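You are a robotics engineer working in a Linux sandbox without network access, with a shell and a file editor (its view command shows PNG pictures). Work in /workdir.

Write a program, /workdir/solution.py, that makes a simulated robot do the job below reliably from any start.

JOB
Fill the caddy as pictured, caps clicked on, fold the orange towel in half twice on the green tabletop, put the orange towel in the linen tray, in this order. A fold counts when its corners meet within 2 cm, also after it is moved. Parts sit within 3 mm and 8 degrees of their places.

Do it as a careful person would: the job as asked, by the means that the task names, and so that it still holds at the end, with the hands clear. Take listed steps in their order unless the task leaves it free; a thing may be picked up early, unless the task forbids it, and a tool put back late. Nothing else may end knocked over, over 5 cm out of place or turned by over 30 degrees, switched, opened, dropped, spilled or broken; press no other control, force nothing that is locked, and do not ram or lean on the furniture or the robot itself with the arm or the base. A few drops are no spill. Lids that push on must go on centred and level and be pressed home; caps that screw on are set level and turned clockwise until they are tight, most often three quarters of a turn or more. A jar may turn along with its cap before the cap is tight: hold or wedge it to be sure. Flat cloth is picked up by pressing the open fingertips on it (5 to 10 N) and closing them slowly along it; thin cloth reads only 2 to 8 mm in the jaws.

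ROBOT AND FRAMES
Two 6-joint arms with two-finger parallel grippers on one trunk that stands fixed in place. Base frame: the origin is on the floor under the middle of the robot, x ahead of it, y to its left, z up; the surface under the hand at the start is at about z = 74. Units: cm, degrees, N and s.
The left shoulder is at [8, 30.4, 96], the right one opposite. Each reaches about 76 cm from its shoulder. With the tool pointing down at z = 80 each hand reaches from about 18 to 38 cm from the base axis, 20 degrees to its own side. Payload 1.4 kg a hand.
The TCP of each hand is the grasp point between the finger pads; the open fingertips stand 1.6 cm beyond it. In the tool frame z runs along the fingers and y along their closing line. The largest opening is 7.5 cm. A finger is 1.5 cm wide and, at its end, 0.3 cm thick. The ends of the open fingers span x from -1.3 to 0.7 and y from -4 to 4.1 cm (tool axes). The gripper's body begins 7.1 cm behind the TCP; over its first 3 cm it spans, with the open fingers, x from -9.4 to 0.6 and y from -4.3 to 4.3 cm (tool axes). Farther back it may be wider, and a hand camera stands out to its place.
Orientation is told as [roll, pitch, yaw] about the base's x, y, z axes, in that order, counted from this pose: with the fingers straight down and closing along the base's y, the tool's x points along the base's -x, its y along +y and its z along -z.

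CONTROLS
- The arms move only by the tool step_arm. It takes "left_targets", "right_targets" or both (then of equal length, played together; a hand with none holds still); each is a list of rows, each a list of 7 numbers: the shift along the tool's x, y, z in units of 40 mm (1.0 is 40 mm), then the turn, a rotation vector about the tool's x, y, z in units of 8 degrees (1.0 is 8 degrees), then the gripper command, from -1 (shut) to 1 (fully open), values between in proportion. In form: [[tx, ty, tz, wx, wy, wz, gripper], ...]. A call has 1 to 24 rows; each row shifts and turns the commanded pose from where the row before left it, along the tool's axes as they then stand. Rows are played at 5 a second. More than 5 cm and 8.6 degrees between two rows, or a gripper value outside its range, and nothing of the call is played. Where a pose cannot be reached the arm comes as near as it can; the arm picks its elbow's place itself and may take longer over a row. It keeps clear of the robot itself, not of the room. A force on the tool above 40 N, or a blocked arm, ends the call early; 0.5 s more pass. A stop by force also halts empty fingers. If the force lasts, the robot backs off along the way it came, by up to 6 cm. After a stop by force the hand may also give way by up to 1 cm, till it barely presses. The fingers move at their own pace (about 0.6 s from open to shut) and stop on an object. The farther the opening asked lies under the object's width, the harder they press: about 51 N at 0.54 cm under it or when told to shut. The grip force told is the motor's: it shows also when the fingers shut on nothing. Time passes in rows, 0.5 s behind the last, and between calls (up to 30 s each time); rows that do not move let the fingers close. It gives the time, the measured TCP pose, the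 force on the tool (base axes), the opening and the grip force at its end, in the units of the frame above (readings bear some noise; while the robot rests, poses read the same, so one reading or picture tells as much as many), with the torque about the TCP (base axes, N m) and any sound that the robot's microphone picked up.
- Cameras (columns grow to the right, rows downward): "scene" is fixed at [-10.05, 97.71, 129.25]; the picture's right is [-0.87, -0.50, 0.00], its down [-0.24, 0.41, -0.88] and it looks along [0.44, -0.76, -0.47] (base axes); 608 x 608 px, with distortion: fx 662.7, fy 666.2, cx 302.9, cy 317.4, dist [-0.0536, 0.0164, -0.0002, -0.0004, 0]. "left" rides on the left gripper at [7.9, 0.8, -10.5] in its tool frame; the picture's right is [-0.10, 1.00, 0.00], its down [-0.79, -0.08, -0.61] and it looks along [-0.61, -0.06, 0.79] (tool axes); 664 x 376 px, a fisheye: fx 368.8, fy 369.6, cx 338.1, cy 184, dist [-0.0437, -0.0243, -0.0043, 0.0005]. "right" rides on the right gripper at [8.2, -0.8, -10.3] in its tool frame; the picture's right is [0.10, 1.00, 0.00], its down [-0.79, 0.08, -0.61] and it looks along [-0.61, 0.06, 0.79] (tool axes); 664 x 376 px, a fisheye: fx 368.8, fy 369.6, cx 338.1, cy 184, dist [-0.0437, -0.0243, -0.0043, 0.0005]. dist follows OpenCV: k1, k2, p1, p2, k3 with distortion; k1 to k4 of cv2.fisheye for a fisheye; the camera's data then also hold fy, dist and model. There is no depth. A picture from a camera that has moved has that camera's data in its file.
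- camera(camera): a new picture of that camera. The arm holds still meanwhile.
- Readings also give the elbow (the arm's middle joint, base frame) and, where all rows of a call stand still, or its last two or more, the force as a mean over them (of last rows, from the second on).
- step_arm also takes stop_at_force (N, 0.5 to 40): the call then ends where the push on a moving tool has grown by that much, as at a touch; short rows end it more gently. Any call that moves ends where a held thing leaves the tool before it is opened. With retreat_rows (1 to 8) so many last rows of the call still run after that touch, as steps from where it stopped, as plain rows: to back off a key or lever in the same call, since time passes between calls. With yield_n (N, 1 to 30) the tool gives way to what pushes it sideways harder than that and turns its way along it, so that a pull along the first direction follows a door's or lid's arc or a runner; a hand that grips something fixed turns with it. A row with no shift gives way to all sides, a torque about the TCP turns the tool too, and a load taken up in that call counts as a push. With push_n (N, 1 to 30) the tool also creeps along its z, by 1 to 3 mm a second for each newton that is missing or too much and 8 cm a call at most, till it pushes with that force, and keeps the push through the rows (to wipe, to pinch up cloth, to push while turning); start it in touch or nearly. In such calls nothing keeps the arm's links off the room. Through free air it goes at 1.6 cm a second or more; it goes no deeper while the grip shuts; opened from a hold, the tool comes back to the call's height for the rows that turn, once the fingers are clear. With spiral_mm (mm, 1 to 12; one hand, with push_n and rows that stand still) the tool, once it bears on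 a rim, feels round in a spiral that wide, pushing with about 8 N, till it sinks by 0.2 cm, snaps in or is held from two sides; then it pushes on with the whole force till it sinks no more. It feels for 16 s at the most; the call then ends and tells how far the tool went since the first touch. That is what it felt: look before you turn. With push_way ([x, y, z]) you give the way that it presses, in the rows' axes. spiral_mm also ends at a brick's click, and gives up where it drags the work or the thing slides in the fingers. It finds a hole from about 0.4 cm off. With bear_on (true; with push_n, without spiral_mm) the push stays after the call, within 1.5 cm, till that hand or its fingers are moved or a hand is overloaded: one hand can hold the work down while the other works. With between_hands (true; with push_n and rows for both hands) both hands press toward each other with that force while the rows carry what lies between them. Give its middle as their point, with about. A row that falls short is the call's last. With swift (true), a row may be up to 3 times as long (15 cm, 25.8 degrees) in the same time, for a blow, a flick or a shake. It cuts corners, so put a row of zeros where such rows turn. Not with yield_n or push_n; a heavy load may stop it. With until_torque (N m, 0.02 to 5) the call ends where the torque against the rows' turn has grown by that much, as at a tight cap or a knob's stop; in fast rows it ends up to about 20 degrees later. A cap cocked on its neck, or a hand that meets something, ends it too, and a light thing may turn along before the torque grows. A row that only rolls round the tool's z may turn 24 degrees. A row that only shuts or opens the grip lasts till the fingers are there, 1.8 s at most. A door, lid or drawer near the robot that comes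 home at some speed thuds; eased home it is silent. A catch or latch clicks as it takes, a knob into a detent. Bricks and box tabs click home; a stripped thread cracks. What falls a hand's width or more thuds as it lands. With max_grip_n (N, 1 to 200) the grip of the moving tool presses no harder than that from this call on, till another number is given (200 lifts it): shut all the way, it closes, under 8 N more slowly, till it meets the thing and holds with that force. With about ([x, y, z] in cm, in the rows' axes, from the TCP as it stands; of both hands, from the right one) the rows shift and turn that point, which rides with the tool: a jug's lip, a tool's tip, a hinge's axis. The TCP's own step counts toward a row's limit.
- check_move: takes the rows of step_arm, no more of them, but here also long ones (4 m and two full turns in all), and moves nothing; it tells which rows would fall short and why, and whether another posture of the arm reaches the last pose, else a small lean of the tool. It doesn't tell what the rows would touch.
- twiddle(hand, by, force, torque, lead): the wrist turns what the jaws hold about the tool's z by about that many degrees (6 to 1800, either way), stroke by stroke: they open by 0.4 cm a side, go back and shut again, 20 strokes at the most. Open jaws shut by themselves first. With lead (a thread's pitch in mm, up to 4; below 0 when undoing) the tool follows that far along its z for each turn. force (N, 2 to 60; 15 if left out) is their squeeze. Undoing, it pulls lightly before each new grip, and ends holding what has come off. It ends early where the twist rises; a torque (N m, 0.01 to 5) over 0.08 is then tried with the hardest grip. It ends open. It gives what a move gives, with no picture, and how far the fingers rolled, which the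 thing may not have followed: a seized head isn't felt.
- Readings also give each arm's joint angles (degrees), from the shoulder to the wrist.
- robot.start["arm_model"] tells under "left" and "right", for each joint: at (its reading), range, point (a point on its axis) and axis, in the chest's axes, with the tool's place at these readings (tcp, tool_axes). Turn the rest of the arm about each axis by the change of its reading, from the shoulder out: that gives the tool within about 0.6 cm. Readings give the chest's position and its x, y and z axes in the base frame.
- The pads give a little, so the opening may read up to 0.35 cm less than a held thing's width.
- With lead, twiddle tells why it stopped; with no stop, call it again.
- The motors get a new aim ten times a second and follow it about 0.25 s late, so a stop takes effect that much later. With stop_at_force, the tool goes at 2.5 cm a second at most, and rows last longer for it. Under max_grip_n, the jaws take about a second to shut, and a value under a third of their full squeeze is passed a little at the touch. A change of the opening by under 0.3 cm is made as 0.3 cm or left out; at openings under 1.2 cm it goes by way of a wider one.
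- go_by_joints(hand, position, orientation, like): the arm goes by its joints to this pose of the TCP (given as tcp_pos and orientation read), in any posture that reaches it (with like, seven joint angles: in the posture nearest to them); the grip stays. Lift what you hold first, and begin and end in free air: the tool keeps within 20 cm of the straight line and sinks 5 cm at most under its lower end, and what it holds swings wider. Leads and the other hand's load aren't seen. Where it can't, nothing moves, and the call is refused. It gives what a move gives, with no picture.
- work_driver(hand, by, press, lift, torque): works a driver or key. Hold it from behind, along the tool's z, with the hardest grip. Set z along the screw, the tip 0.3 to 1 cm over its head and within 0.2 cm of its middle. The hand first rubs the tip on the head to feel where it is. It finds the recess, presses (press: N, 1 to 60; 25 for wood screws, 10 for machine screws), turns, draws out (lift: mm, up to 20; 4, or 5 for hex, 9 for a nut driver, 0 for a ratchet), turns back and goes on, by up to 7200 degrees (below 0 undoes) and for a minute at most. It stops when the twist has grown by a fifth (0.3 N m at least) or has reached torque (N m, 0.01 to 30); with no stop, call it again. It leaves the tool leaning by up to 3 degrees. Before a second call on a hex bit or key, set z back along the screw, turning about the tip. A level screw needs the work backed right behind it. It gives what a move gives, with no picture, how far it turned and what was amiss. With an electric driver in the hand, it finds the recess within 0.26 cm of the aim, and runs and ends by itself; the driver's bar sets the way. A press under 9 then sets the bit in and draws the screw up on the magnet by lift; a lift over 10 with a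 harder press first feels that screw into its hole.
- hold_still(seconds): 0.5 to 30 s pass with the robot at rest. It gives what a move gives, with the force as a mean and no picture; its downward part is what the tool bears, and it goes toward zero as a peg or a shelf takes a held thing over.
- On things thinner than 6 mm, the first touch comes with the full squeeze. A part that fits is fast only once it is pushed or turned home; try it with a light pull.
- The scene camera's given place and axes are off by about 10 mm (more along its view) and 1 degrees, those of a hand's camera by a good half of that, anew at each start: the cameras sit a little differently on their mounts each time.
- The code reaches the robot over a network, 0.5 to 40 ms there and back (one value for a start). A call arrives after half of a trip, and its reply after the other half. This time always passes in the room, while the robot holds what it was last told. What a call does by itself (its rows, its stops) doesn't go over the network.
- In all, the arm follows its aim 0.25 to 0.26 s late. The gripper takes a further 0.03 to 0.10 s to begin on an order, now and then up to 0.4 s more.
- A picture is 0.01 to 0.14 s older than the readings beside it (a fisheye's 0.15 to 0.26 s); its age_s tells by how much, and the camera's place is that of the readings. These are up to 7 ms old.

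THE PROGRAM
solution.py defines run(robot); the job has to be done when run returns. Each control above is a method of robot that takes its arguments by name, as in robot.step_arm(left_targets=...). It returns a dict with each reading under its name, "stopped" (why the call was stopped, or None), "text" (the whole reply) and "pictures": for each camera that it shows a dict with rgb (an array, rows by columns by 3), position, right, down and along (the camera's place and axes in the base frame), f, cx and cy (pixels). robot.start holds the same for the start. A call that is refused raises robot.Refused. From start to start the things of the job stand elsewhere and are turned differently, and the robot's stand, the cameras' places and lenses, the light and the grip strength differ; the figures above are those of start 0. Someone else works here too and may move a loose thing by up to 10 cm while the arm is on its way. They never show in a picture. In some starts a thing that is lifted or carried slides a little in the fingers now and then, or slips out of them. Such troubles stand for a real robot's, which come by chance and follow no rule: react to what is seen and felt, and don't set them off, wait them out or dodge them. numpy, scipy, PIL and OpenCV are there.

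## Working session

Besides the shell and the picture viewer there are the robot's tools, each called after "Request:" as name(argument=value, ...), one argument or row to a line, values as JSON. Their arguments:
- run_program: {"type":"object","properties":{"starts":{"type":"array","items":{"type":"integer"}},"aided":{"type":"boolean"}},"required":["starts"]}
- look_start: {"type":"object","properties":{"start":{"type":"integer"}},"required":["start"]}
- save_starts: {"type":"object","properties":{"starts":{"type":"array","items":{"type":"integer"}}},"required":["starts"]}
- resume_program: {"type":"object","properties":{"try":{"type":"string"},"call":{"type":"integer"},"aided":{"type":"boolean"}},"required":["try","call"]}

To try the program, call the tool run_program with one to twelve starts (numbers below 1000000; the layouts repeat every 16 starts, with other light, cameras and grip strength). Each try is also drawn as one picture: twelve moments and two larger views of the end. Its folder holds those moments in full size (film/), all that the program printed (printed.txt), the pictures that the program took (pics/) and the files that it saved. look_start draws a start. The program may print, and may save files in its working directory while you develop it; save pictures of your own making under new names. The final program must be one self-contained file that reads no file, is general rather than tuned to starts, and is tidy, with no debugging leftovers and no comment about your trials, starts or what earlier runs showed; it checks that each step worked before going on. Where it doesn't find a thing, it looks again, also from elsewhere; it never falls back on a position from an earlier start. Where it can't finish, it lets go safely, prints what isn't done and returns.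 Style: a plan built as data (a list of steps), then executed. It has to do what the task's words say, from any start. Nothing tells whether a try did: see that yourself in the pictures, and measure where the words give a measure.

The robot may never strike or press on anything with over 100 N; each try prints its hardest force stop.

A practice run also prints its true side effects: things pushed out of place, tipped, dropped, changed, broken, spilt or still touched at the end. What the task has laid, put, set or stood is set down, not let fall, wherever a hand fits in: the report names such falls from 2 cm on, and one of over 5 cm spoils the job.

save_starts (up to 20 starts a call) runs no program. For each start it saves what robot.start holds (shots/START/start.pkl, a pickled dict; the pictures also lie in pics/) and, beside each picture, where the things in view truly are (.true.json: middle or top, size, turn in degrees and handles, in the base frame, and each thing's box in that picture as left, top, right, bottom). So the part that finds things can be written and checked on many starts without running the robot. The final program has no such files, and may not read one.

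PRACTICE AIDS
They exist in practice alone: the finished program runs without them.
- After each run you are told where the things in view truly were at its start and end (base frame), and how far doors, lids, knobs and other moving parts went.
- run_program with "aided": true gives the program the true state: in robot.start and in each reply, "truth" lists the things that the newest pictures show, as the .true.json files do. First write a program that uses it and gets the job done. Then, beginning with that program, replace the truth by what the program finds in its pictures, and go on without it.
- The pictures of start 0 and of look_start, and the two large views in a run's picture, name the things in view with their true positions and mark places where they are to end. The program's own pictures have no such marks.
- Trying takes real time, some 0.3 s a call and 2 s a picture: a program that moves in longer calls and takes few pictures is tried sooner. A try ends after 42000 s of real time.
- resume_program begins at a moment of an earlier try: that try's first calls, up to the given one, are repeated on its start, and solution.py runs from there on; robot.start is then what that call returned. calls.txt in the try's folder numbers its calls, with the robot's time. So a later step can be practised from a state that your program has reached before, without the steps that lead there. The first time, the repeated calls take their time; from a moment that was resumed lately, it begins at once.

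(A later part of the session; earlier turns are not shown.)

```bash
cd /workdir && cat src/30_vision.py src/35_things.py
```

```text
# ---------------------------------------------------------------- pictures

OTHER, TABLE, BLUE, GREEN, PINK, ORANGE, YELLOW, WOOD, PALE, GREY, DARK, UNSEEN = range(12)


class View:
    """A picture with its lens, its pose in the base frame and a colour label for each pixel."""

    def __init__(self, picture):
        self.rgb = np.asarray(picture["rgb"], np.float32)
        self.height, self.width = self.rgb.shape[:2]
        self.focal = vec(picture["f"], picture["fy"])
        self.centre = vec(picture["cx"], picture["cy"])
        self.dist = np.array(picture["dist"], float)
        self.fisheye = picture["model"] == "fisheye"
        self.pose = camera_pose(picture)
        self.labels = self.label_colours()

    def label_colours(self):
        """Colours are judged against the tabletop's, which takes out exposure and colour cast."""
        level = np.log(cv2.GaussianBlur(self.rgb, (0, 0), 0.7) + 8)
        red, blue, bright = level[..., 0] - level[..., 1], level[..., 2] - level[..., 1], level.max(axis=2)
        table = (red < -0.07) & (red > -0.45) & (blue < -0.03) & (blue > -0.45) & (bright > 4.2)
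        usual = (-0.16, -0.21, 5.0)
        if table.sum() > 4000:
            usual = [np.median(channel[table]) for channel in (red, blue, bright)]
        red, blue, bright = red - usual[0], blue - usual[1], bright - usual[2]
        shade = np.minimum(bright, 0)
        labels = np.full(red.shape, OTHER, np.uint8)
        neutral = (red > 0.08) & (red < 0.42) & (blue > -0.16) & (blue < 0.42)
        labels[neutral] = GREY
        labels[neutral & (bright > -0.3)] = PALE
        labels[(bright < -0.55) & (red > -0.05) & (red < 0.5) & (blue > -0.25)] = DARK
        labels[(red < 0.085) & (blue < 0.13) & (blue > -0.6)] = TABLE
        labels[(red > 0.15) & (blue < -0.2)] = WOOD
        labels[(bright < -1.05) | ((bright < -0.7) & (red > 0.085))] = DARK
        labels[(red > 0.1) & (red < 0.62) & (blue < -0.6 + 0.3 * shade)] = YELLOW
        labels[(red > 0.56 - 0.15 * shade) & (blue < 0.08)] = ORANGE
        labels[(red > 0.42 - 0.1 * shade) & (blue > 0.13)] = PINK
        labels[(red < 0.1) & (blue - 0.25 * red > 0.42)] = BLUE
        labels[(red < -0.1) & (blue < -0.1) & (red + blue < -0.42 + 0.65 * shade)] = GREEN
        self.creamy = bright - 3 * blue
        return labels

    @property
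    def eye(self):
        return self.pose[:3, 3]

    def project(self, points):
        """Pixels of base-frame points; those behind or far beside the camera land outside the picture."""
        local = (np.asarray(points, float) - self.eye) @ self.pose[:3, :3]
        radius = np.maximum(np.hypot(local[..., 0], local[..., 1]), 1e-9)
        angle = np.arctan2(radius, local[..., 2])
        k = self.dist
        if self.fisheye:
            a = angle * angle
            spread = np.where(angle < 1.15, angle * (1 + a * (k[0] + a * (k[1] + a * (k[2] + a * k[3])))), 2 * angle)
        else:
            a = np.tan(np.minimum(angle, 1.0)) ** 2
            spread = np.sqrt(a) * (1 + a * (k[0] + a * k[1]))
        return self.centre + self.focal * local[..., :2] * (spread / radius)[..., None]

    def rays(self, pixels):
        flat = (np.asarray(pixels, float) - self.centre) / self.focal
        spread = np.maximum(np.linalg.norm(flat, axis=-1), 1e-9)
        k, guess = self.dist, spread
        for _ in range(12):
            a = guess * guess
            grown = 1 + a * (k[0] + a * (k[1] + (a * (k[2] + a * k[3]) if self.fisheye else 0)))
            guess = np.minimum(spread / grown, 1.25)
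        angle = guess if self.fisheye else np.arctan(guess)
        local = np.concatenate([flat * (np.sin(angle) / spread)[..., None], np.cos(angle)[..., None]], axis=-1)
        return local @ self.pose[:3, :3].T

    def on_level(self, pixels, z):
        rays = self.rays(pixels)
        return self.eye + rays * ((z - self.eye[2]) / np.minimum(rays[..., 2], -1e-3))[..., None]

    def inside(self, pixels, border=0):
        u, v = pixels[..., 0], pixels[..., 1]
        within_lens = np.linalg.norm((pixels - self.centre) / self.focal, axis=-1) < 0.93
        return (u >= border) & (v >= border) & (u <= self.width - 1 - border) & (v <= self.height - 1 - border) & within_lens

    def labels_at(self, pixels):
        u = np.clip(np.rint(pixels[..., 0]), 0, self.width - 1).astype(int)
        v = np.clip(np.rint(pixels[..., 1]), 0, self.height - 1).astype(int)
        return np.where(self.inside(pixels), self.labels[v, u], UNSEEN)

    def cover(self, shape, T, grow=0):
        """The pixels that a shape takes up."""
        mask = np.zeros((self.height, self.width), np.uint8)
        for piece in shape:
            pixels = self.project(apply(T, piece.points))
            if self.inside(pixels, -30).any():
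                cv2.fillConvexPoly(mask, cv2.convexHull(np.rint(pixels).astype(np.int32)), 1)
        kernel = np.ones((2 * abs(grow) + 1,) * 2, np.uint8)
        return (cv2.dilate if grow > 0 else cv2.erode)(mask, kernel) > 0

    def facing(self, solids):
        """The pixels whose rays meet large solids that stand in the base frame."""
        grid = np.stack(np.meshgrid(np.arange(2, self.width, 4), np.arange(2, self.height, 4)), axis=-1)
        met = np.any([np.isfinite(solid.entry(self.eye, self.rays(grid).reshape(-1, 3))) for solid in solids], axis=0)
        return cv2.resize(met.reshape(grid.shape[:2]).astype(np.uint8), (self.width, self.height)) > 0

    def showing(self, colours, labels=None):
        return (colours >> (self.labels if labels is None else labels).astype(int)) & 1 > 0

    def sample(self, image, pixels):
        pixels = pixels.astype(np.float32)
        return cv2.remap(image, pixels[..., 0], pixels[..., 1], cv2.INTER_LINEAR, borderMode=cv2.BORDER_REPLICATE)

    def find_edges(self, pixels, normals, colours, reach, against_dark):
        """Along each normal, how far off the nearest place lies where the wanted colour ends (nan: none)."""
        offsets = np.arange(-reach - 4, reach + 4.01, 0.5)
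        lines = pixels[:, None] + offsets[None, :, None] * normals[:, None]
        labels = self.labels_at(lines)
        own = self.showing(colours[:, None], labels).astype(int)
        unknown = (labels == UNSEEN) | ((labels == DARK) & (own == 0) & (not against_dark))
        middle = np.arange(8, len(offsets) - 8)
        before = sum(own[:, middle - k] for k in (0, 1, 3, 5))
        after = sum(own[:, middle + k] | unknown[:, middle + k] for k in (3, 5, 7))
        ends = (before == 4) & (own[:, middle + 1] == 0) & (after == 0)
        nearest = middle[np.argmin(np.where(ends, np.abs(offsets[middle]), 1e3), axis=1)]
        window = np.arange(-6, 7)
        profile = self.sample(self.rgb, lines)[np.arange(len(pixels))[:, None], nearest[:, None] + window]
        change = profile[:, -2:].mean(axis=1) - profile[:, :2].mean(axis=1)
        slope = np.einsum("nkc,nc->nk", profile[:, 2:] - profile[:, :-2], unit(change))
        weight = np.maximum(slope - 0.4 * slope.max(axis=1, keepdims=True), 0)
        found = offsets[nearest] + 0.5 * (weight @ window[1:-1]) / np.maximum(weight.sum(axis=1), 1e-6)
        found[~ends.any(axis=1) | (np.linalg.norm(change, axis=1) < 12)] = np.nan
        return found, ~unknown[:, len(offsets) // 2 + np.arange(-6, 7, 3)].any(axis=1)


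# ---------------------------------------------------------------- shapes and their outlines

class Piece:
    """A convex solid whose outline shows in the given colours."""

    def __init__(self, corners, colours, spacing=0.3, is_round=False):
        self.corners, self.is_round = np.asarray(corners, float), is_round
        self.low, self.high = self.corners.min(axis=0), self.corners.max(axis=0)
        self.colours = sum(1 << colour for colour in colours)
        hull = ConvexHull(self.corners)
        self.planes = np.unique(hull.equations.round(6), axis=0)
        self.middle = self.corners.mean(axis=0)
        self.radius = np.linalg.norm(self.corners - self.middle, axis=1).max()
        rows = []
        for face, (triangle, neighbours) in enumerate(zip(hull.simplices, hull.neighbors)):
            for k, other in enumerate(neighbours):
                first, second = hull.equations[face, :3], hull.equations[other, :3]
                if other > face and first @ second < 0.9999:
                    a, b = self.corners[np.delete(triangle, k)]
                    count = max(1, round(norm(b - a) / spacing))
                    rows += [(a + (b - a) * (i + 0.5) / count, unit(b - a), first, second) for i in range(count)]
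        self.points, self.tangents, self.first, self.second = np.array(rows).transpose(1, 0, 2)

    def painted(self, colour):
        piece = copy.copy(self)
        piece.colours = 1 << colour
        return piece

    def moved(self, shift):
        piece = copy.copy(self)
        for name in ("corners", "points", "middle", "low", "high"):
            setattr(piece, name, getattr(self, name) + shift)
        piece.planes = np.column_stack([self.planes[:, :3], self.planes[:, 3] - self.planes[:, :3] @ shift])
        return piece

    def entry(self, eye, rays):
        """Distance at which each ray enters the solid (inf: it misses), in the solid's frame."""
        gap = -(self.planes[:, :3] @ eye + self.planes[:, 3])
        rate = rays @ self.planes[:, :3].T
        reach = gap / np.where(np.abs(rate) < 1e-9, 1e-9, rate)
        enter = np.where(rate < 0, reach, -np.inf).max(axis=1)
        leave = np.where(rate >= 0, reach, np.inf).min(axis=1)
        return np.where((enter < leave) & (leave > 0), enter, np.inf)

    def gap(self, points):
        """Distance of points from the upright column that holds the solid (below 0: inside)."""
        aside, half = np.abs(points - (self.low + self.high) / 2)[:, :2], (self.high - self.low)[:2] / 2
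        over = np.linalg.norm(aside, axis=1, keepdims=True) - half[0] if self.is_round else aside - half
        over = np.column_stack([over, points[:, 2] - self.high[2]])
        return np.linalg.norm(np.maximum(over, 0), axis=1) + np.minimum(over.max(axis=1), 0)


def turned(profile, colours, at=(0, 0), sides=36):
    """A solid of revolution from (radius, height) pairs."""
    angles = np.arange(sides) * 2 * np.pi / sides
    corners = [(at[0] + r * math.cos(a), at[1] + r * math.sin(a), z) for r, z in profile for a in angles]
    return Piece(corners, colours, is_round=True)


def block(size, low, colours, at=(0, 0), rounding=0.0, spacing=0.3):
    signs = np.array([(x, y, z) for x in (-1, 1) for y in (-1, 1) for z in (-1, 1)], float)
    bulge = unit(np.array([(x, y, z) for x in range(3) for y in range(3) for z in range(3) if max(x, y, z) == 2], float))
    corners = (np.array(size) / 2 - rounding + rounding * (bulge if rounding else bulge[:1]))[None] * signs[:, None]
    return Piece(corners.reshape(-1, 3) + (at[0], at[1], low + size[2] / 2), colours, spacing)


def outline(view, shape, T, others=(), whole=False):
    """The visible outline of a shape at pose T: points, their pixels, outward normals and colours."""
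    eye = apply(inverse(T), view.eye)
    solids = [(piece, T) for piece in shape] + [(piece, place) for pieces, place in others for piece in pieces]
    found = []
    for piece in shape:
        if not piece.colours:
            continue
        sight = piece.points - eye
        rim = (np.einsum("ij,ij->i", piece.first, sight) < 0) != (np.einsum("ij,ij->i", piece.second, sight) < 0)
        out = unit(np.cross(piece.tangents[rim], sight[rim]))
        out *= np.sign(np.einsum("ij,ij->i", out, (piece.first + piece.second)[rim]))[:, None]
        points, out, along = apply(T, piece.points[rim]), out @ T[:3, :3].T, piece.tangents[rim] @ T[:3, :3].T
        depth = np.linalg.norm(points - view.eye, axis=1)
        rays = unit(points + out * (2.0 * depth / view.focal[0])[:, None] - view.eye)
        clear = np.ones(len(points), bool)
        for solid, place in solids:
            to_middle = apply(place, solid.middle) - view.eye
            near = np.linalg.norm(np.cross(rays, to_middle), axis=1) < solid.radius
            if solid is not piece and near.any():
                hit = solid.entry(apply(inverse(place), view.eye), rays[near] @ place[:3, :3])
                clear[near] &= np.isinf(hit) if solid.colours & piece.colours or not solid.colours else hit > depth[near] - 0.4
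        found.append((points[clear], out[clear], along[clear], np.full(clear.sum(), piece.colours)))
    points, out, along, colours = (np.concatenate(column) for column in zip(*found))
    pixels = view.project(points)
    normals = unit(view.project(points + 0.01 * along) - pixels)[:, ::-1] * (1, -1)
    normals *= np.sign(np.einsum("ij,ij->i", normals, view.project(points + 0.01 * out) - pixels))[:, None]
    shown = view.inside(pixels, 3) | whole
    return points[shown], pixels[shown], normals[shown], colours[shown]


class Fit:
    """A shape's pose as a picture shows it, with how much of the outline bears it out."""

    def __init__(self, T, information=None, matched=0, share=0.0):
        self.pose, self.matched, self.share = T, matched, share
        self.information = np.zeros((6, 6)) if information is None else information

    def good(self, matched=20, share=0.55):
        return self.matched >= matched and self.share >= share


def stiffness(shift, turn):
    """The weight of a prior from its spreads: cm along, and degrees about, the base's axes."""
    return np.diag(1 / np.r_[np.broadcast_to(shift, 3), np.radians(np.broadcast_to(turn, 3))] ** 2)


def fit_outline(view, shape, start, prior, others=(), reach=12, against_dark=False, centre=None):
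    """Move a shape from its start pose until its outline lies on the picture's colour edges."""
    T, centre = start, start if centre is None else centre
    fit = Fit(start)
    for span in [reach, reach] + [s for s in (24, 12, 6, 6) if s < reach] + [3, 3]:
        points, pixels, normals, colours = outline(view, shape, T, others)
        if len(points) < 6:
            return Fit(start)
        off, visible = view.find_edges(pixels, normals, colours, span, against_dark)
        seen = np.isfinite(off)
        if seen.sum() < 6:
            return Fit(start)
        points, pixels, normals, off = points[seen], pixels[seen], normals[seen], off[seen]
        rate = np.stack([np.einsum("ij,ij->i", view.project(points + 0.01 * axis) - pixels, normals) for axis in np.eye(3)], 1) / 0.01
        J = np.hstack([rate, np.cross(points - T[:3, 3], rate)])
        step, pull = np.zeros(6), prior @ difference(centre, T)
        for width in (span / 2, span / 3, span / 5, span / 5):
            weight = 1 / (1 + ((off - J @ step) / width) ** 2) ** 2 / max(width, 0.8) ** 2
            information = J.T @ (J * weight[:, None])
            step = np.linalg.solve(information + prior, J.T @ (weight * off) + pull)
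        T = nudged(T, step)
        matched = int((np.abs(off - J @ step) < 1.3).sum())
        fit = Fit(T, information, matched, matched / max(matched, visible.sum(), 1))
    return fit


def on_table(x, y, yaw=0.0):
    return pose((x, y, TABLE_Z), turn_z(yaw))


def search(view, shape, centre, reach, yaws, slack=0.3):
    """Places on the table, as x, y and yaw, where the picture shows a shape's outline, best first."""
    axis = np.arange(-reach, reach + 0.01, 1.3 * slack)
    grid = np.stack(np.meshgrid(axis + centre[0], axis + centre[1], [TABLE_Z]), axis=-1).reshape(-1, 3)
    key = shape[-1]
    away = cv2.distanceTransform((~view.showing(key.colours)).astype(np.uint8), cv2.DIST_L2, 3)
    pixels, scales = view.project(grid + key.middle), view.focal[0] / np.linalg.norm(grid - view.eye, axis=1)
    near = view.sample(away, pixels.reshape(len(axis), -1, 2)).ravel() < 0.35 * key.radius * scales
    seeds = near & view.inside(pixels) & (scales > 5)
    grid, scales = grid[seeds], scales[seeds]
    cells = np.unique(grid[:, :2] // 6, axis=0, return_inverse=True)[1].ravel()
    found = []
    for cell in np.unique(cells):
        places, scale = grid[cells == cell], scales[cells == cell].mean()
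        middle = places.mean(axis=0)
        for yaw in yaws:
            points, _, normals, colours = outline(view, shape, pose(middle, turn_z(yaw)), whole=True)
            some = slice(None, None, 1 + len(points) // 48)
            pixels = view.project(points[some] + (places - middle)[:, None])
            inner, outer = (view.labels_at(pixels + sign * max(slack * scale, 2.0) * normals[some]) for sign in (-1, 1))
            seen = (inner != UNSEEN) & (outer != UNSEEN)
            borne = seen & view.showing(colours[some], inner) & ~view.showing(colours[some], outer)
            scores = borne.sum(axis=1) / np.maximum(seen.sum(axis=1), 0.7 * seen.shape[1] + 1e-6)
            found.append((scores.max(), vec(*places[scores.argmax(), :2], yaw)))
    best = []
    for score, spot in sorted(found, key=lambda entry: -entry[0]):
        if score > 0.42 and all(norm((spot - other)[:2]) > 1.5 for other in best):
            best.append(spot)
    return best[:4]
# ---------------------------------------------------------------- the things of the job

WHITE = (PALE, GREY)
METAL = (PALE, GREY, DARK, WOOD, OTHER, YELLOW)
FLOOR = 0.8
COLOURS = {"blue": BLUE, "green": GREEN, "pink": PINK}
RINGS = {"blue": (3.3, 7.19), "green": (3.3, 0.98), "pink": (3.3, -5.23)}
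MUG_RING, SOAP_DISH, BRUSH_DISH, SLOT = (-3.0, 7.77), (-3.17, 1.63), (-3.17, -5.06), (3.23, -9.7)
COLLAR = 9.04


def bottle_shape(colour):
    return [turned([(1.85, 0), (1.89, 0.05), (1.89, 3.3)], [colour]),
            turned([(1.92, 3.3), (1.92, 7.08)], [PALE]),
            turned([(1.89, 7.08), (1.89, 7.71), (1.31, 8.48)], [colour]),
            turned([(1.34, 8.8), (1.34, COLLAR)], [colour]),
            turned([(0.89, 8.48), (0.89, 10.04), (0.76, 10.2)], [colour])]


def cap_shape(colour):
    return [turned([(1.35, 0), (1.35, 1.87), (1.23, 2.0)], [colour])]


def ring_shape(colour, at=(0, 0)):
    return [turned([(2.365, FLOOR), (2.365, 3.37)], [colour], at)]


def disc(radius, thickness, colours):
    """A coin about its middle, its faces looking along y."""
    angles = np.arange(24) * np.pi / 12
    return Piece([(radius * math.sin(a), y, radius * math.cos(a)) for a in angles
                  for y in (-thickness / 2, thickness / 2)], colours, 0.15)


@functools.lru_cache(maxsize=64)
def finger_shape(width):
    """Both fingers in the tool's frame."""
    shape = []
    for side in (1, -1):
        def level(z, front, back, thickness):
            return [(front, side * width / 2, z), (front, side * (width / 2 + thickness), z),
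                    (back, side * width / 2, z), (back, side * (width / 2 + 0.15), z)]

        tip, knee, root = level(1.65, 0.47, -0.71, 0.28), level(-0.62, 0.45, -2.49, 0.69), level(-3, 0.45, -3.93, 1.61)
        shape += [Piece(tip + knee, [DARK, GREY], 0.15), Piece(knee + root, [DARK, GREY], 0.15),
                  Piece(level(-2.9, 0.55, -4.03, 1.7) + level(-7, 1, -9, 3), [])]
    return shape


MUG = [turned([(2.15, 0), (2.47, 6.95), (2.42, 7.0)], [YELLOW])]
SOAP = [block((3.4, 5.0, 2.17), 0, WHITE, rounding=0.51)]
BRISTLES = (2.2, 6.1, 1.35)
BRUSH = [block(BRISTLES, 1.15, []), block((2.4, 6.4, 1.2), 0, (WOOD, YELLOW, ORANGE, OTHER), rounding=0.3)]
ROUGH_BRUSH = [block((2.3, 6.2, 2.4), 0, METAL + (ORANGE,), rounding=0.3), block((1, 1, 0.5), 0.3, (WOOD, YELLOW))]
HOLDER = [block((2.7, 0.9, 2.4), 0.4, []), block((4.0, 3.0, 0.02), 0.38, METAL)]
ROUGH_HOLDER = [block((4.0, 3.0, 0.02), 0.38, METAL), block((1.5, 0.1, 1.5), 1.2, (YELLOW, WOOD))]
COIN = [disc(1.3, 0.22, (YELLOW, WOOD, OTHER))]
CADDY = [block((12.37, 21.6, 0.585), FLOOR - 0.585, WHITE, rounding=0.29),
         turned([(2.65, FLOOR), (2.65, 2.37)], WHITE, MUG_RING),
         block((4.15, 5.7, 0.87), FLOOR, WHITE, SOAP_DISH),
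         block((3.15, 7.15, 0.87), FLOOR, WHITE, BRUSH_DISH),
         block((3.45, 1.0, 1.22), FLOOR, WHITE, SLOT)]
CADDY += [ring_shape(COLOURS[name], at)[0] for name, at in RINGS.items()]
FURNITURE = [block((40, 90, 11), TABLE_Z, [], (-4.5, 0)), turned([(6, 85), (6, 104)], [], (7, 30.4)),
             turned([(6, 85), (6, 104)], [], (7, -30.4))]


class Thing:
    """Something to be found. It lies at a spot on the table, or rides on a holder: a hand or another thing."""

    def __init__(self, name, shape, period=0, rough=None):
        self.name, self.shape, self.rough, self.period = name, shape, rough or shape, period
        self.spot, self.index, self.placed = None, None, False
        self.holder, self.offset = None, None
        self.height = max(piece.high[2] for piece in shape)
        self.colours = functools.reduce(lambda a, b: a | b, [piece.colours for piece in shape + self.rough])

    @property
    def found(self):
        return self.holder.found if isinstance(self.holder, Thing) else self.placed

    def pose(self):
        return on_table(*self.spot) if self.holder is None else self.holder.pose() @ self.offset

    def put_on(self, holder, offset):
        self.holder, self.offset, self.placed = holder, offset, True

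    def lose(self):
        self.holder, self.offset, self.placed = None, None, False


def job_things():
    things = [Thing("caddy", CADDY, 360)]
    things += [Thing(f"{name} bottle", bottle_shape(colour)) for name, colour in COLOURS.items()]
    things += [Thing("mug", MUG)]
    things += [Thing(f"{name} cap", cap_shape(colour)) for name, colour in COLOURS.items()]
    things += [Thing("soap", SOAP, 180), Thing("brush", BRUSH, 180, ROUGH_BRUSH),
               Thing("coin holder", HOLDER, 180, ROUGH_HOLDER), Thing("coin", COIN, 180)]
    things[-1].put_on(things[-2], pose((0, 0, 1.75)))
    return {thing.name: thing for thing in things}
```

```bash
cd /workdir && cat src/40_scene.py src/50_reach.py
```

```text
# ---------------------------------------------------------------- where things are

class Scene:
    """A Kalman filter over both arms' errors and the spots of the things on the table."""

    def __init__(self, rig):
        self.rig, self.things = rig, job_things()
        self.caddy = self.things["caddy"]
        size = len(Arm.ERRORS)
        self.mean = np.r_[Arm.ERRORS, Arm.ERRORS, np.zeros(3 * len(self.things))]
        self.cov = np.diag(np.r_[Arm.SPREADS, Arm.SPREADS, np.ones(3 * len(self.things))] ** 2)
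        for i, arm in enumerate(rig.arms):
            arm.index, arm.errors = np.arange(size) + i * size, self.mean[i * size:(i + 1) * size]
        for i, thing in enumerate(self.things.values()):
            first = 2 * size + 3 * i
            thing.index, thing.spot = np.arange(3) + first, self.mean[first:first + 3]

    def look(self, arm):
        """A new picture from a hand's camera, with that hand's fingers masked."""
        view = View(self.rig.robot.camera(camera=arm.name)["pictures"][arm.name])
        local, kept = arm.index[15:], math.exp(-arm.travelled / 45)
        self.mean[local] *= kept
        self.cov[local] *= kept
        self.cov[:, local] *= kept
        self.cov[local, local] += (1 - kept ** 2) * Arm.SPREADS[15:] ** 2
        view.arm, view.pose, arm.travelled = arm, arm.camera(), 0.0
        fingers = finger_shape(round(max(arm.width, 0.0), 2))
        if arm.width > 3 and not self.held_by(arm):
            self.measure_fingers(view, fingers)
        robot = view.cover(fingers, arm.pose(), 5) | view.facing(FURNITURE[:1])
        view.labels[robot & view.showing(1 << DARK | 1 << GREY)] = UNSEEN
        view.labels[view.cover(fingers, arm.pose(), 1)] = UNSEEN
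        return view

    def held_by(self, arm):
        return [thing for thing in self.things.values() if thing.holder is arm]

    def rates(self, view, where, index):
        """How the pose at which something appears in a picture changes with the state."""
        H, seen = np.zeros((6, len(self.mean))), where()
        for i in np.r_[view.arm.index, index].astype(int):
            self.mean[i] += 0.01
            H[:, i] = difference(view.pose @ inverse(view.arm.camera()) @ where(), seen) / 0.01
            self.mean[i] -= 0.01
        return H

    def correct(self, view, H, spread, step, information):
        """Take in a fitted pose, which lies a step from the expected one."""
        prior = np.linalg.inv(spread)
        gain = self.cov @ H.T @ prior
        self.mean += gain @ step
        self.cov -= gain @ (spread - np.linalg.inv(prior + information)) @ gain.T
        view.pose = view.arm.camera()

    def measure_fingers(self, view, fingers):
        tool, H = view.arm.pose(), self.rates(view, view.arm.pose, [])
        spread = H @ self.cov @ H.T + np.linalg.inv(stiffness(0.12, 0.5))
        reach = 40 if spread[0, 0] > 0.1 else 10
        fit = fit_outline(view, fingers, tool, np.linalg.inv(spread), reach=reach, against_dark=True)
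        if fit.good(35, 0.5):
            self.correct(view, H, spread, difference(fit.pose, tool), fit.information)

    def spread_of(self, view, thing):
        """The rates of a thing's apparent pose, and its covariance."""
        base = thing
        while isinstance(base.holder, Thing):
            base = base.holder
        H = self.rates(view, thing.pose, base.index)
        sight, size = thing.pose()[:3, 3] - view.eye, 2 * max(piece.radius for piece in thing.shape)
        noise = np.linalg.inv(stiffness(0.03, 0.25 + 5 / size) if base is thing else stiffness(0.15, 2.5))
        noise[:3, :3] += np.outer(sight, sight) * (0.004 + 0.001 * norm(sight) / size) ** 2
        return H, H @ self.cov @ H.T + noise

    def around(self, view, thing):
        """The other things that may hide a part of this one."""
        middle = apply(thing.pose(), (0, 0, thing.height / 2))
        reach = max(piece.radius for piece in thing.shape) + 7
        return [(other.shape, other.pose()) for other in self.things.values() if other.found and other is not thing
                and norm(cross(other.pose()[:3, 3] - middle, unit(middle - view.eye))) < reach + 6 * (other is self.caddy)]

    def forget(self, thing, spot, shift=3.0, turn=15.0):
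        """Start a thing's spot afresh."""
        thing.spot[:] = spot
        self.cov[thing.index] = self.cov[:, thing.index] = 0
        self.cov[thing.index, thing.index] = vec(shift, shift, turn) ** 2

    def measure(self, view, thing, start=None, share=0.6):
        """Fit a thing's outline from where it is expected, or from another start. Returns the fit, if it is sound."""
        expected = thing.pose()
        if not view.inside(view.project(apply(expected, (0, 0, thing.height / 2))), -25 - 150 * (thing is self.caddy)):
            return None
        H, spread = self.spread_of(view, thing)
        prior, others = np.linalg.inv(spread), self.around(view, thing)
        fit = fit_outline(view, thing.shape, expected if start is None else start, prior, others,
                          reach=10, centre=expected)
        step = difference(fit.pose, expected)
        inner = view.cover(thing.shape, fit.pose, -2) & (view.labels != UNSEEN)
        for shape, place in others:
            if norm(place[:3, 3] - view.eye) < norm(expected[:3, 3] - view.eye) + 4 and shape is not CADDY:
                inner &= ~view.cover(shape, place)
        filled = view.showing(thing.colours)[inner].sum() / max(inner.sum(), 1)
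        enough = 0.4 * len(outline(view, thing.shape, fit.pose, others, whole=True)[0])
        if not fit.good(max(12, min(enough, 110)), share) or filled < 0.7 or step @ prior @ step > 40:
            return None
        self.correct(view, H, spread, step, fit.information)
        return fit

    def find(self, view, thing, roam=0.0):
        """Look for a loose thing where it is expected, then round about. One that was moved gets a new spot."""
        doubt = 0.0
        if thing.found:
            doubt = math.sqrt(np.trace(self.spread_of(view, thing)[1][:2, :2]))
            if doubt < 1.2 and self.measure(view, thing, share=0.7):
                return True
            centre, reach = thing.spot.copy(), max(roam, 1.5 + 3 * doubt)
        else:
            centre, reach = view.on_level(view.centre, TABLE_Z), 45.0
        old = self.mean.copy(), self.cov.copy()
        spots = self.candidates(view, thing, centre, reach)
        for spot in spots:
            spot[2] = thing.spot[2] + wrap(spot[2] - thing.spot[2], thing.period or 1e-6)
            if thing.found and self.measure(view, thing, on_table(*spot)):
                return True
        for spot in spots if not thing.found or (roam and doubt < 1.2) else []:
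            self.forget(thing, spot)
            if self.measure(view, thing, share=0.68):
                thing.put_on(None, None)
                return True
            self.mean[:], self.cov = old[0], old[1].copy()
        return False

    def in_plain_sight(self, view, thing):
        """Whether nearly all of a thing would show in a picture."""
        points = np.vstack([piece.corners[::5] for piece in thing.shape])
        eye_level = norm(thing.pose()[:3, 3] - view.eye)
        mask = view.labels == UNSEEN
        for shape, place in self.around(view, thing):
            if norm(place[:3, 3] - view.eye) < eye_level + 3 and shape is not CADDY:
                mask = mask | view.cover(shape, place)
        pixels = view.project(apply(thing.pose(), points))
        hidden = view.sample(mask.astype(np.float32), pixels[None]).ravel() > 0
        return eye_level < 48 and (view.inside(pixels, 4) & ~hidden).mean() > 0.9

    def candidates(self, view, thing, centre, reach):
        if thing is not self.caddy:
            yaws = np.arange(0, thing.period or 1, 10)
            return [spot for spot in search(view, thing.rough, centre, reach, yaws) if self.may_lie_at(spot)]
        rings = [(vec(*RINGS[name]), spot[:2]) for name, colour in COLOURS.items()
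                 for spot in search(view, ring_shape(colour), centre, reach + 8, [0], 0.4)]
        pairs = []
        for (a, seen_a), (b, seen_b) in itertools.combinations(rings, 2):
            if norm(a - b) > 1 and abs(norm(seen_a - seen_b) / norm(a - b) - 1) < 0.17:
                yaw = bearing(seen_a - seen_b) - bearing(a - b)
                pairs.append((-norm(a - b), vec(*((seen_a + seen_b) / 2 - turn_z(yaw)[:2, :2] @ (a + b) / 2), yaw)))
        return [spot for _, spot in sorted(pairs, key=lambda pair: pair[0])][:5]

    def may_lie_at(self, spot):
        """Loose things lie between the robot and the picture board, whose drawings are not to be taken for them."""
        return spot[0] > 12 and self.caddy.found and apply(inverse(self.caddy.pose()), (*spot[:2], TABLE_Z))[0] < 8.5

    def update(self, view, wanted=None):
        """Find or refresh the loose things in a picture, the larger ones first, masking each that is accounted for."""
        seen = set()
        for thing in self.things.values():
            if thing.holder is None and thing.name != "coin":
                due = thing.found and self.in_plain_sight(view, thing)
                if self.find(view, thing, 14.0 if due or thing is wanted else 0.0):
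                    seen.add(thing)
                elif due and self.shows_table(view, thing):
                    thing.lose()
            if thing.found:
                view.labels[view.cover(thing.shape, thing.pose(), 2) & view.showing(thing.colours)] = UNSEEN
        return seen

    def shows_table(self, view, thing):
        """Whether there is bare table where a thing should surely be."""
        sure = np.trace(self.spread_of(view, thing)[1][:2, :2]) < 0.5
        return sure and (view.labels[view.cover(thing.shape, thing.pose())] == TABLE).mean() > 0.7

    def refit(self, view, thing, about, prior):
        """The pose of a thing that may be off the table, fitted about one of its points, or None."""
        others, expected = self.around(view, thing), thing.pose()
        if thing.name == "soap":
            view = copy.copy(view)
            white = view.cover(CADDY, self.caddy.pose(), 3) & view.showing(self.things["soap"].colours)
            beside = white & ~view.cover(thing.shape, expected, 10)
            if beside.sum() > 300:
                plain = white & (cv2.blur(view.creamy, (3, 3)) < np.median(view.creamy[beside]) + 0.2)
                view.labels = np.where(plain, OTHER, view.labels)
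            others = [([piece.painted(OTHER) for piece in shape] if shape is CADDY else shape, T) for shape, T in others]
        shape = [piece.moved(-about) for piece in thing.shape]
        for reach in (12, 30):
            fit = fit_outline(view, shape, expected @ pose(about), prior, others, reach=reach)
            if fit.good(12, 0.55):
                return fit.pose @ pose(-about)
        return None

    def measure_held(self, view, thing):
        """Refit how a thing sits in the fingers. Returns whether it showed."""
        tool = view.arm.pose()
        axes = np.kron(np.eye(2), tool[:3, :3])
        prior = axes @ stiffness((0.3, 0.1, 0.3), (2, 4, 2)) @ axes.T
        seen = self.refit(view, thing, apply(inverse(thing.offset), PAD), prior)
        if seen is not None:
            thing.offset = inverse(tool) @ seen
        return seen is not None

    def measure_seated(self, view, thing):
        """Refit how a thing sits on another. Returns whether it showed."""
        seen = self.refit(view, thing, vec(0, 0, thing.height / 2), stiffness(0.25, 5))
        if seen is not None:
            thing.offset = inverse(thing.holder.pose()) @ seen
        return seen is not None
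# ---------------------------------------------------------------- room for the hand

CRUISE = 90.0


def lattice(x, y, z, spacing=1.2):
    axes = [np.linspace(low, high, 1 + math.ceil((high - low) / spacing)) for low, high in (x, y, z)]
    return np.stack(np.meshgrid(*axes), axis=-1).reshape(-1, 3)


HAND_BODY = np.vstack([lattice((-10, 1), (-4.3, 4.3), (-6.8, -6.8)), lattice((-10, 1), (-4.3, 4.3), (-9, -9), 2.2),
                       lattice((-7, -1), (-2.9, 2.9), (-20, -11), 3), lattice((7.8, 10.6), (-2, 2), (-13, -10.2), 1.5),
                       lattice((0, 8), (-1, 1), (-12.5, -12.5), 2)])


@functools.lru_cache(maxsize=32)
def finger_points(opening):
    points = []
    for z in np.arange(1.65, -6.5, -0.8):
        back = np.interp(-z, (-1.65, 0.62, 2.9, 4.9, 5.6), (-0.75, -2.55, -4.7, -7.7, -9.6))
        thickness = np.interp(-z, (-1.65, 0.62, 3.0, 6.0), (0.3, 0.7, 1.6, 2.4))
        for x in np.linspace(back, 0.55, 2 + int(0.55 - back)):
            outer = opening / 2 + np.interp(x, (back, 0.55), (0.3 + 0.25 * thickness, thickness))
            points += [(x, side * y, z) for side in (1, -1) for y in (opening / 2, outer)]
    return np.array(points)


def clearance(scene, T, opening, between=()):
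    """How near the hand at T comes to anything but the table. The fingers may touch what is between them."""
    body = apply(T, HAND_BODY)
    points = np.vstack([body, apply(T, finger_points(round(opening, 1)))])
    gaps = [piece.gap(points).min() - 1.5 for piece in FURNITURE] + [body[:, 2].min() - TABLE_Z - 0.8]
    if scene.caddy.found:
        local = apply(inverse(scene.caddy.pose()), points)
        gaps.append((0.8 * (7.5 + 0.73 * local[:, 2] - local[:, 0])).min())
    for thing in scene.things.values():
        if thing.found and not isinstance(thing.holder, Arm):
            local = apply(inverse(thing.pose()), body if thing in between else points)
            local = local[np.linalg.norm(local, axis=1) < 18]
            low = 2.1 if thing is scene.caddy else 0.0
            gaps += [piece.gap(local).min() for piece in thing.shape if len(local) and piece.high[2] > low]
    return min(gaps)


def facing(arm, point):
    """The hand's most natural yaw at a point."""
    return float(np.clip(0.6 * bearing(point - arm.kin.points[0]), -45, 45))


def in_line_of_sight(scene, eye, point):
    """Whether neither the robot nor a tall thing stands between an eye and a point."""
    rays = unit(point + np.array([(0, 0, 0), (0, 0, TABLE_Z - point[2])]) - eye)
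    solids = [(piece, np.eye(4)) for piece in FURNITURE]
    solids += [(piece, thing.pose()) for thing in scene.things.values() if thing.found and thing.height > 5
               and not isinstance(thing.holder, Arm) and norm((thing.pose()[:3, 3] - point)[:2]) > 2 for piece in thing.shape[:3]]
    return all(piece.entry(apply(inverse(T), eye), rays @ T[:3, :3]).min() > norm(point - eye) for piece, T in solids)


def vantage(scene, arm, point, height, pitch=-5.0, yaw=None):
    """A free pose, with the TCP at a height, from which the hand's camera has a point well in view."""
    yaw = facing(arm, point) if yaw is None else yaw
    choices = itertools.product((0, 15, -15, 30, -30, 50, -50, 75, -75, 100, -100), (0, 10, -10, -20, 20), (25, 18, 32), (0, 4))
    hidden = []
    for turn, lean, angle, rise in sorted(choices, key=lambda c: abs(c[0]) + 1.5 * abs(c[1]) + 2 * abs(c[2] - 25) + 6 * c[3]):
        R = tool_axes(0, pitch + lean, yaw + turn)
        eye, ray = R @ arm.mount[:3, 3], R @ vec(-math.sin(math.radians(angle)), 0, math.cos(math.radians(angle)))
        if ray[2] < -0.3:
            T = pose(point - eye - ray * (point[2] - eye[2] - height - rise) / ray[2], R)
            clear = in_line_of_sight(scene, T[:3, 3] + eye, point)
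            if (clear or not hidden) and clearance(scene, T, WIDEST) > 1.5 and arm.reaches(T):
                if clear:
                    return T
                hidden.append(T)
    if not hidden:
        raise Trouble(f"the {arm.name} hand finds no place to look at {point.round()} from")
    return hidden[0]


# A grip: the height of the point taken on the thing, that point in the tool's frame, the jaws' width for each
# turn of the hand against the thing (None: any turn), the squeeze, the room beside the fingers, the best pitch.
Grip = namedtuple("Grip", "height point widths force room pitch")

# A hold: the hand's poses in the frames of the thing and of its seat, and the jaws' width on it and before.
Hold = namedtuple("Hold", "pick place width opening gaps")


def comfort(gap):
    return float(np.interp(gap, (-1, 0, 0.5, 1.5), (-6, -2, -0.4, 0)))


def choose_hold(scene, arm, thing, grip, base, seat, shunned=()):
    """How to take a thing and seat it upright, with the most room for the hand at both ends."""
    thin, lying = thing.name == "coin", thing.pose()
    between = (thing, thing.holder, None if base is scene.caddy else base)

    def best(at, turn, roll, pitch, opening, tried=()):
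        ranked, upright = [], bearing(at[:3, 0])
        for yaw in range(-120, 121, 10) if turn is None else [wrap(upright + turn)]:
            R = tool_axes(roll, pitch, yaw)
            T = pose(apply(at, (0, 0, grip.height)) - R @ grip.point, R)
            gap = clearance(scene, T, opening, between)
            repeats = sum(math.degrees(norm(rotvec(R @ other.T))) < 14 for other in tried)
            ranked.append((abs(wrap(yaw - facing(arm, at[:3, 3]))) / 150 + 0.5 * repeats - comfort(gap), gap, T))
        for cost, gap, T in sorted(ranked, key=lambda entry: entry[0]):
            if gap > -0.6 and arm.reaches(T, shifted(T, 5 * UP), margin=3.0):
                return cost, gap, inverse(at) @ T
        return math.inf, None, None

    def cheapest(entries):
        return min(entries, key=lambda entry: entry[0])

    def taken(turns, width, roll, pitches):
        entries = []
        for room, turn, pitch in itertools.product((grip.room, 0.55 * grip.room), turns, pitches):
            opening = min(WIDEST, width + 2 * room)
            cost, gap, T = best(lying, turn, roll, pitch, opening, shunned)
            entries.append((cost + 0.6 * (grip.room - room) + abs(pitch - grip.pitch) / 120, gap, T, opening))
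        return cheapest(entries)

    options, pitches = [], range(5, -51, -5)
    any_way = taken((0, 180), grip.widths[0], 0, pitches) if thin else None
    for (turn, width), pitch in itertools.product(grip.widths.items(), pitches):
        turns = [None] if turn is None else [turn, turn + 180]
        for roll in range(-12, 13, 3) if thin else (0, 8, -8) if turn else (0,):
            cost, gap, place = cheapest(best(seat, way, roll, pitch, width + 0.5) for way in turns)
            if place is not None:
                pick = any_way or taken(turns, width, roll, [pitch])
                cost += pick[0] + abs(pitch - grip.pitch) / 120 + abs(roll) / 30 + 0.3 * bool(turn)
                options.append((cost, Hold(pick[2], place, width, pick[3], (pick[1], gap))))
    cost, hold = min(options, key=lambda entry: entry[0], default=(math.inf, None))
    if cost == math.inf:
        raise Trouble(f"the hand has no room to take and seat the {thing.name}")
    return hold
```

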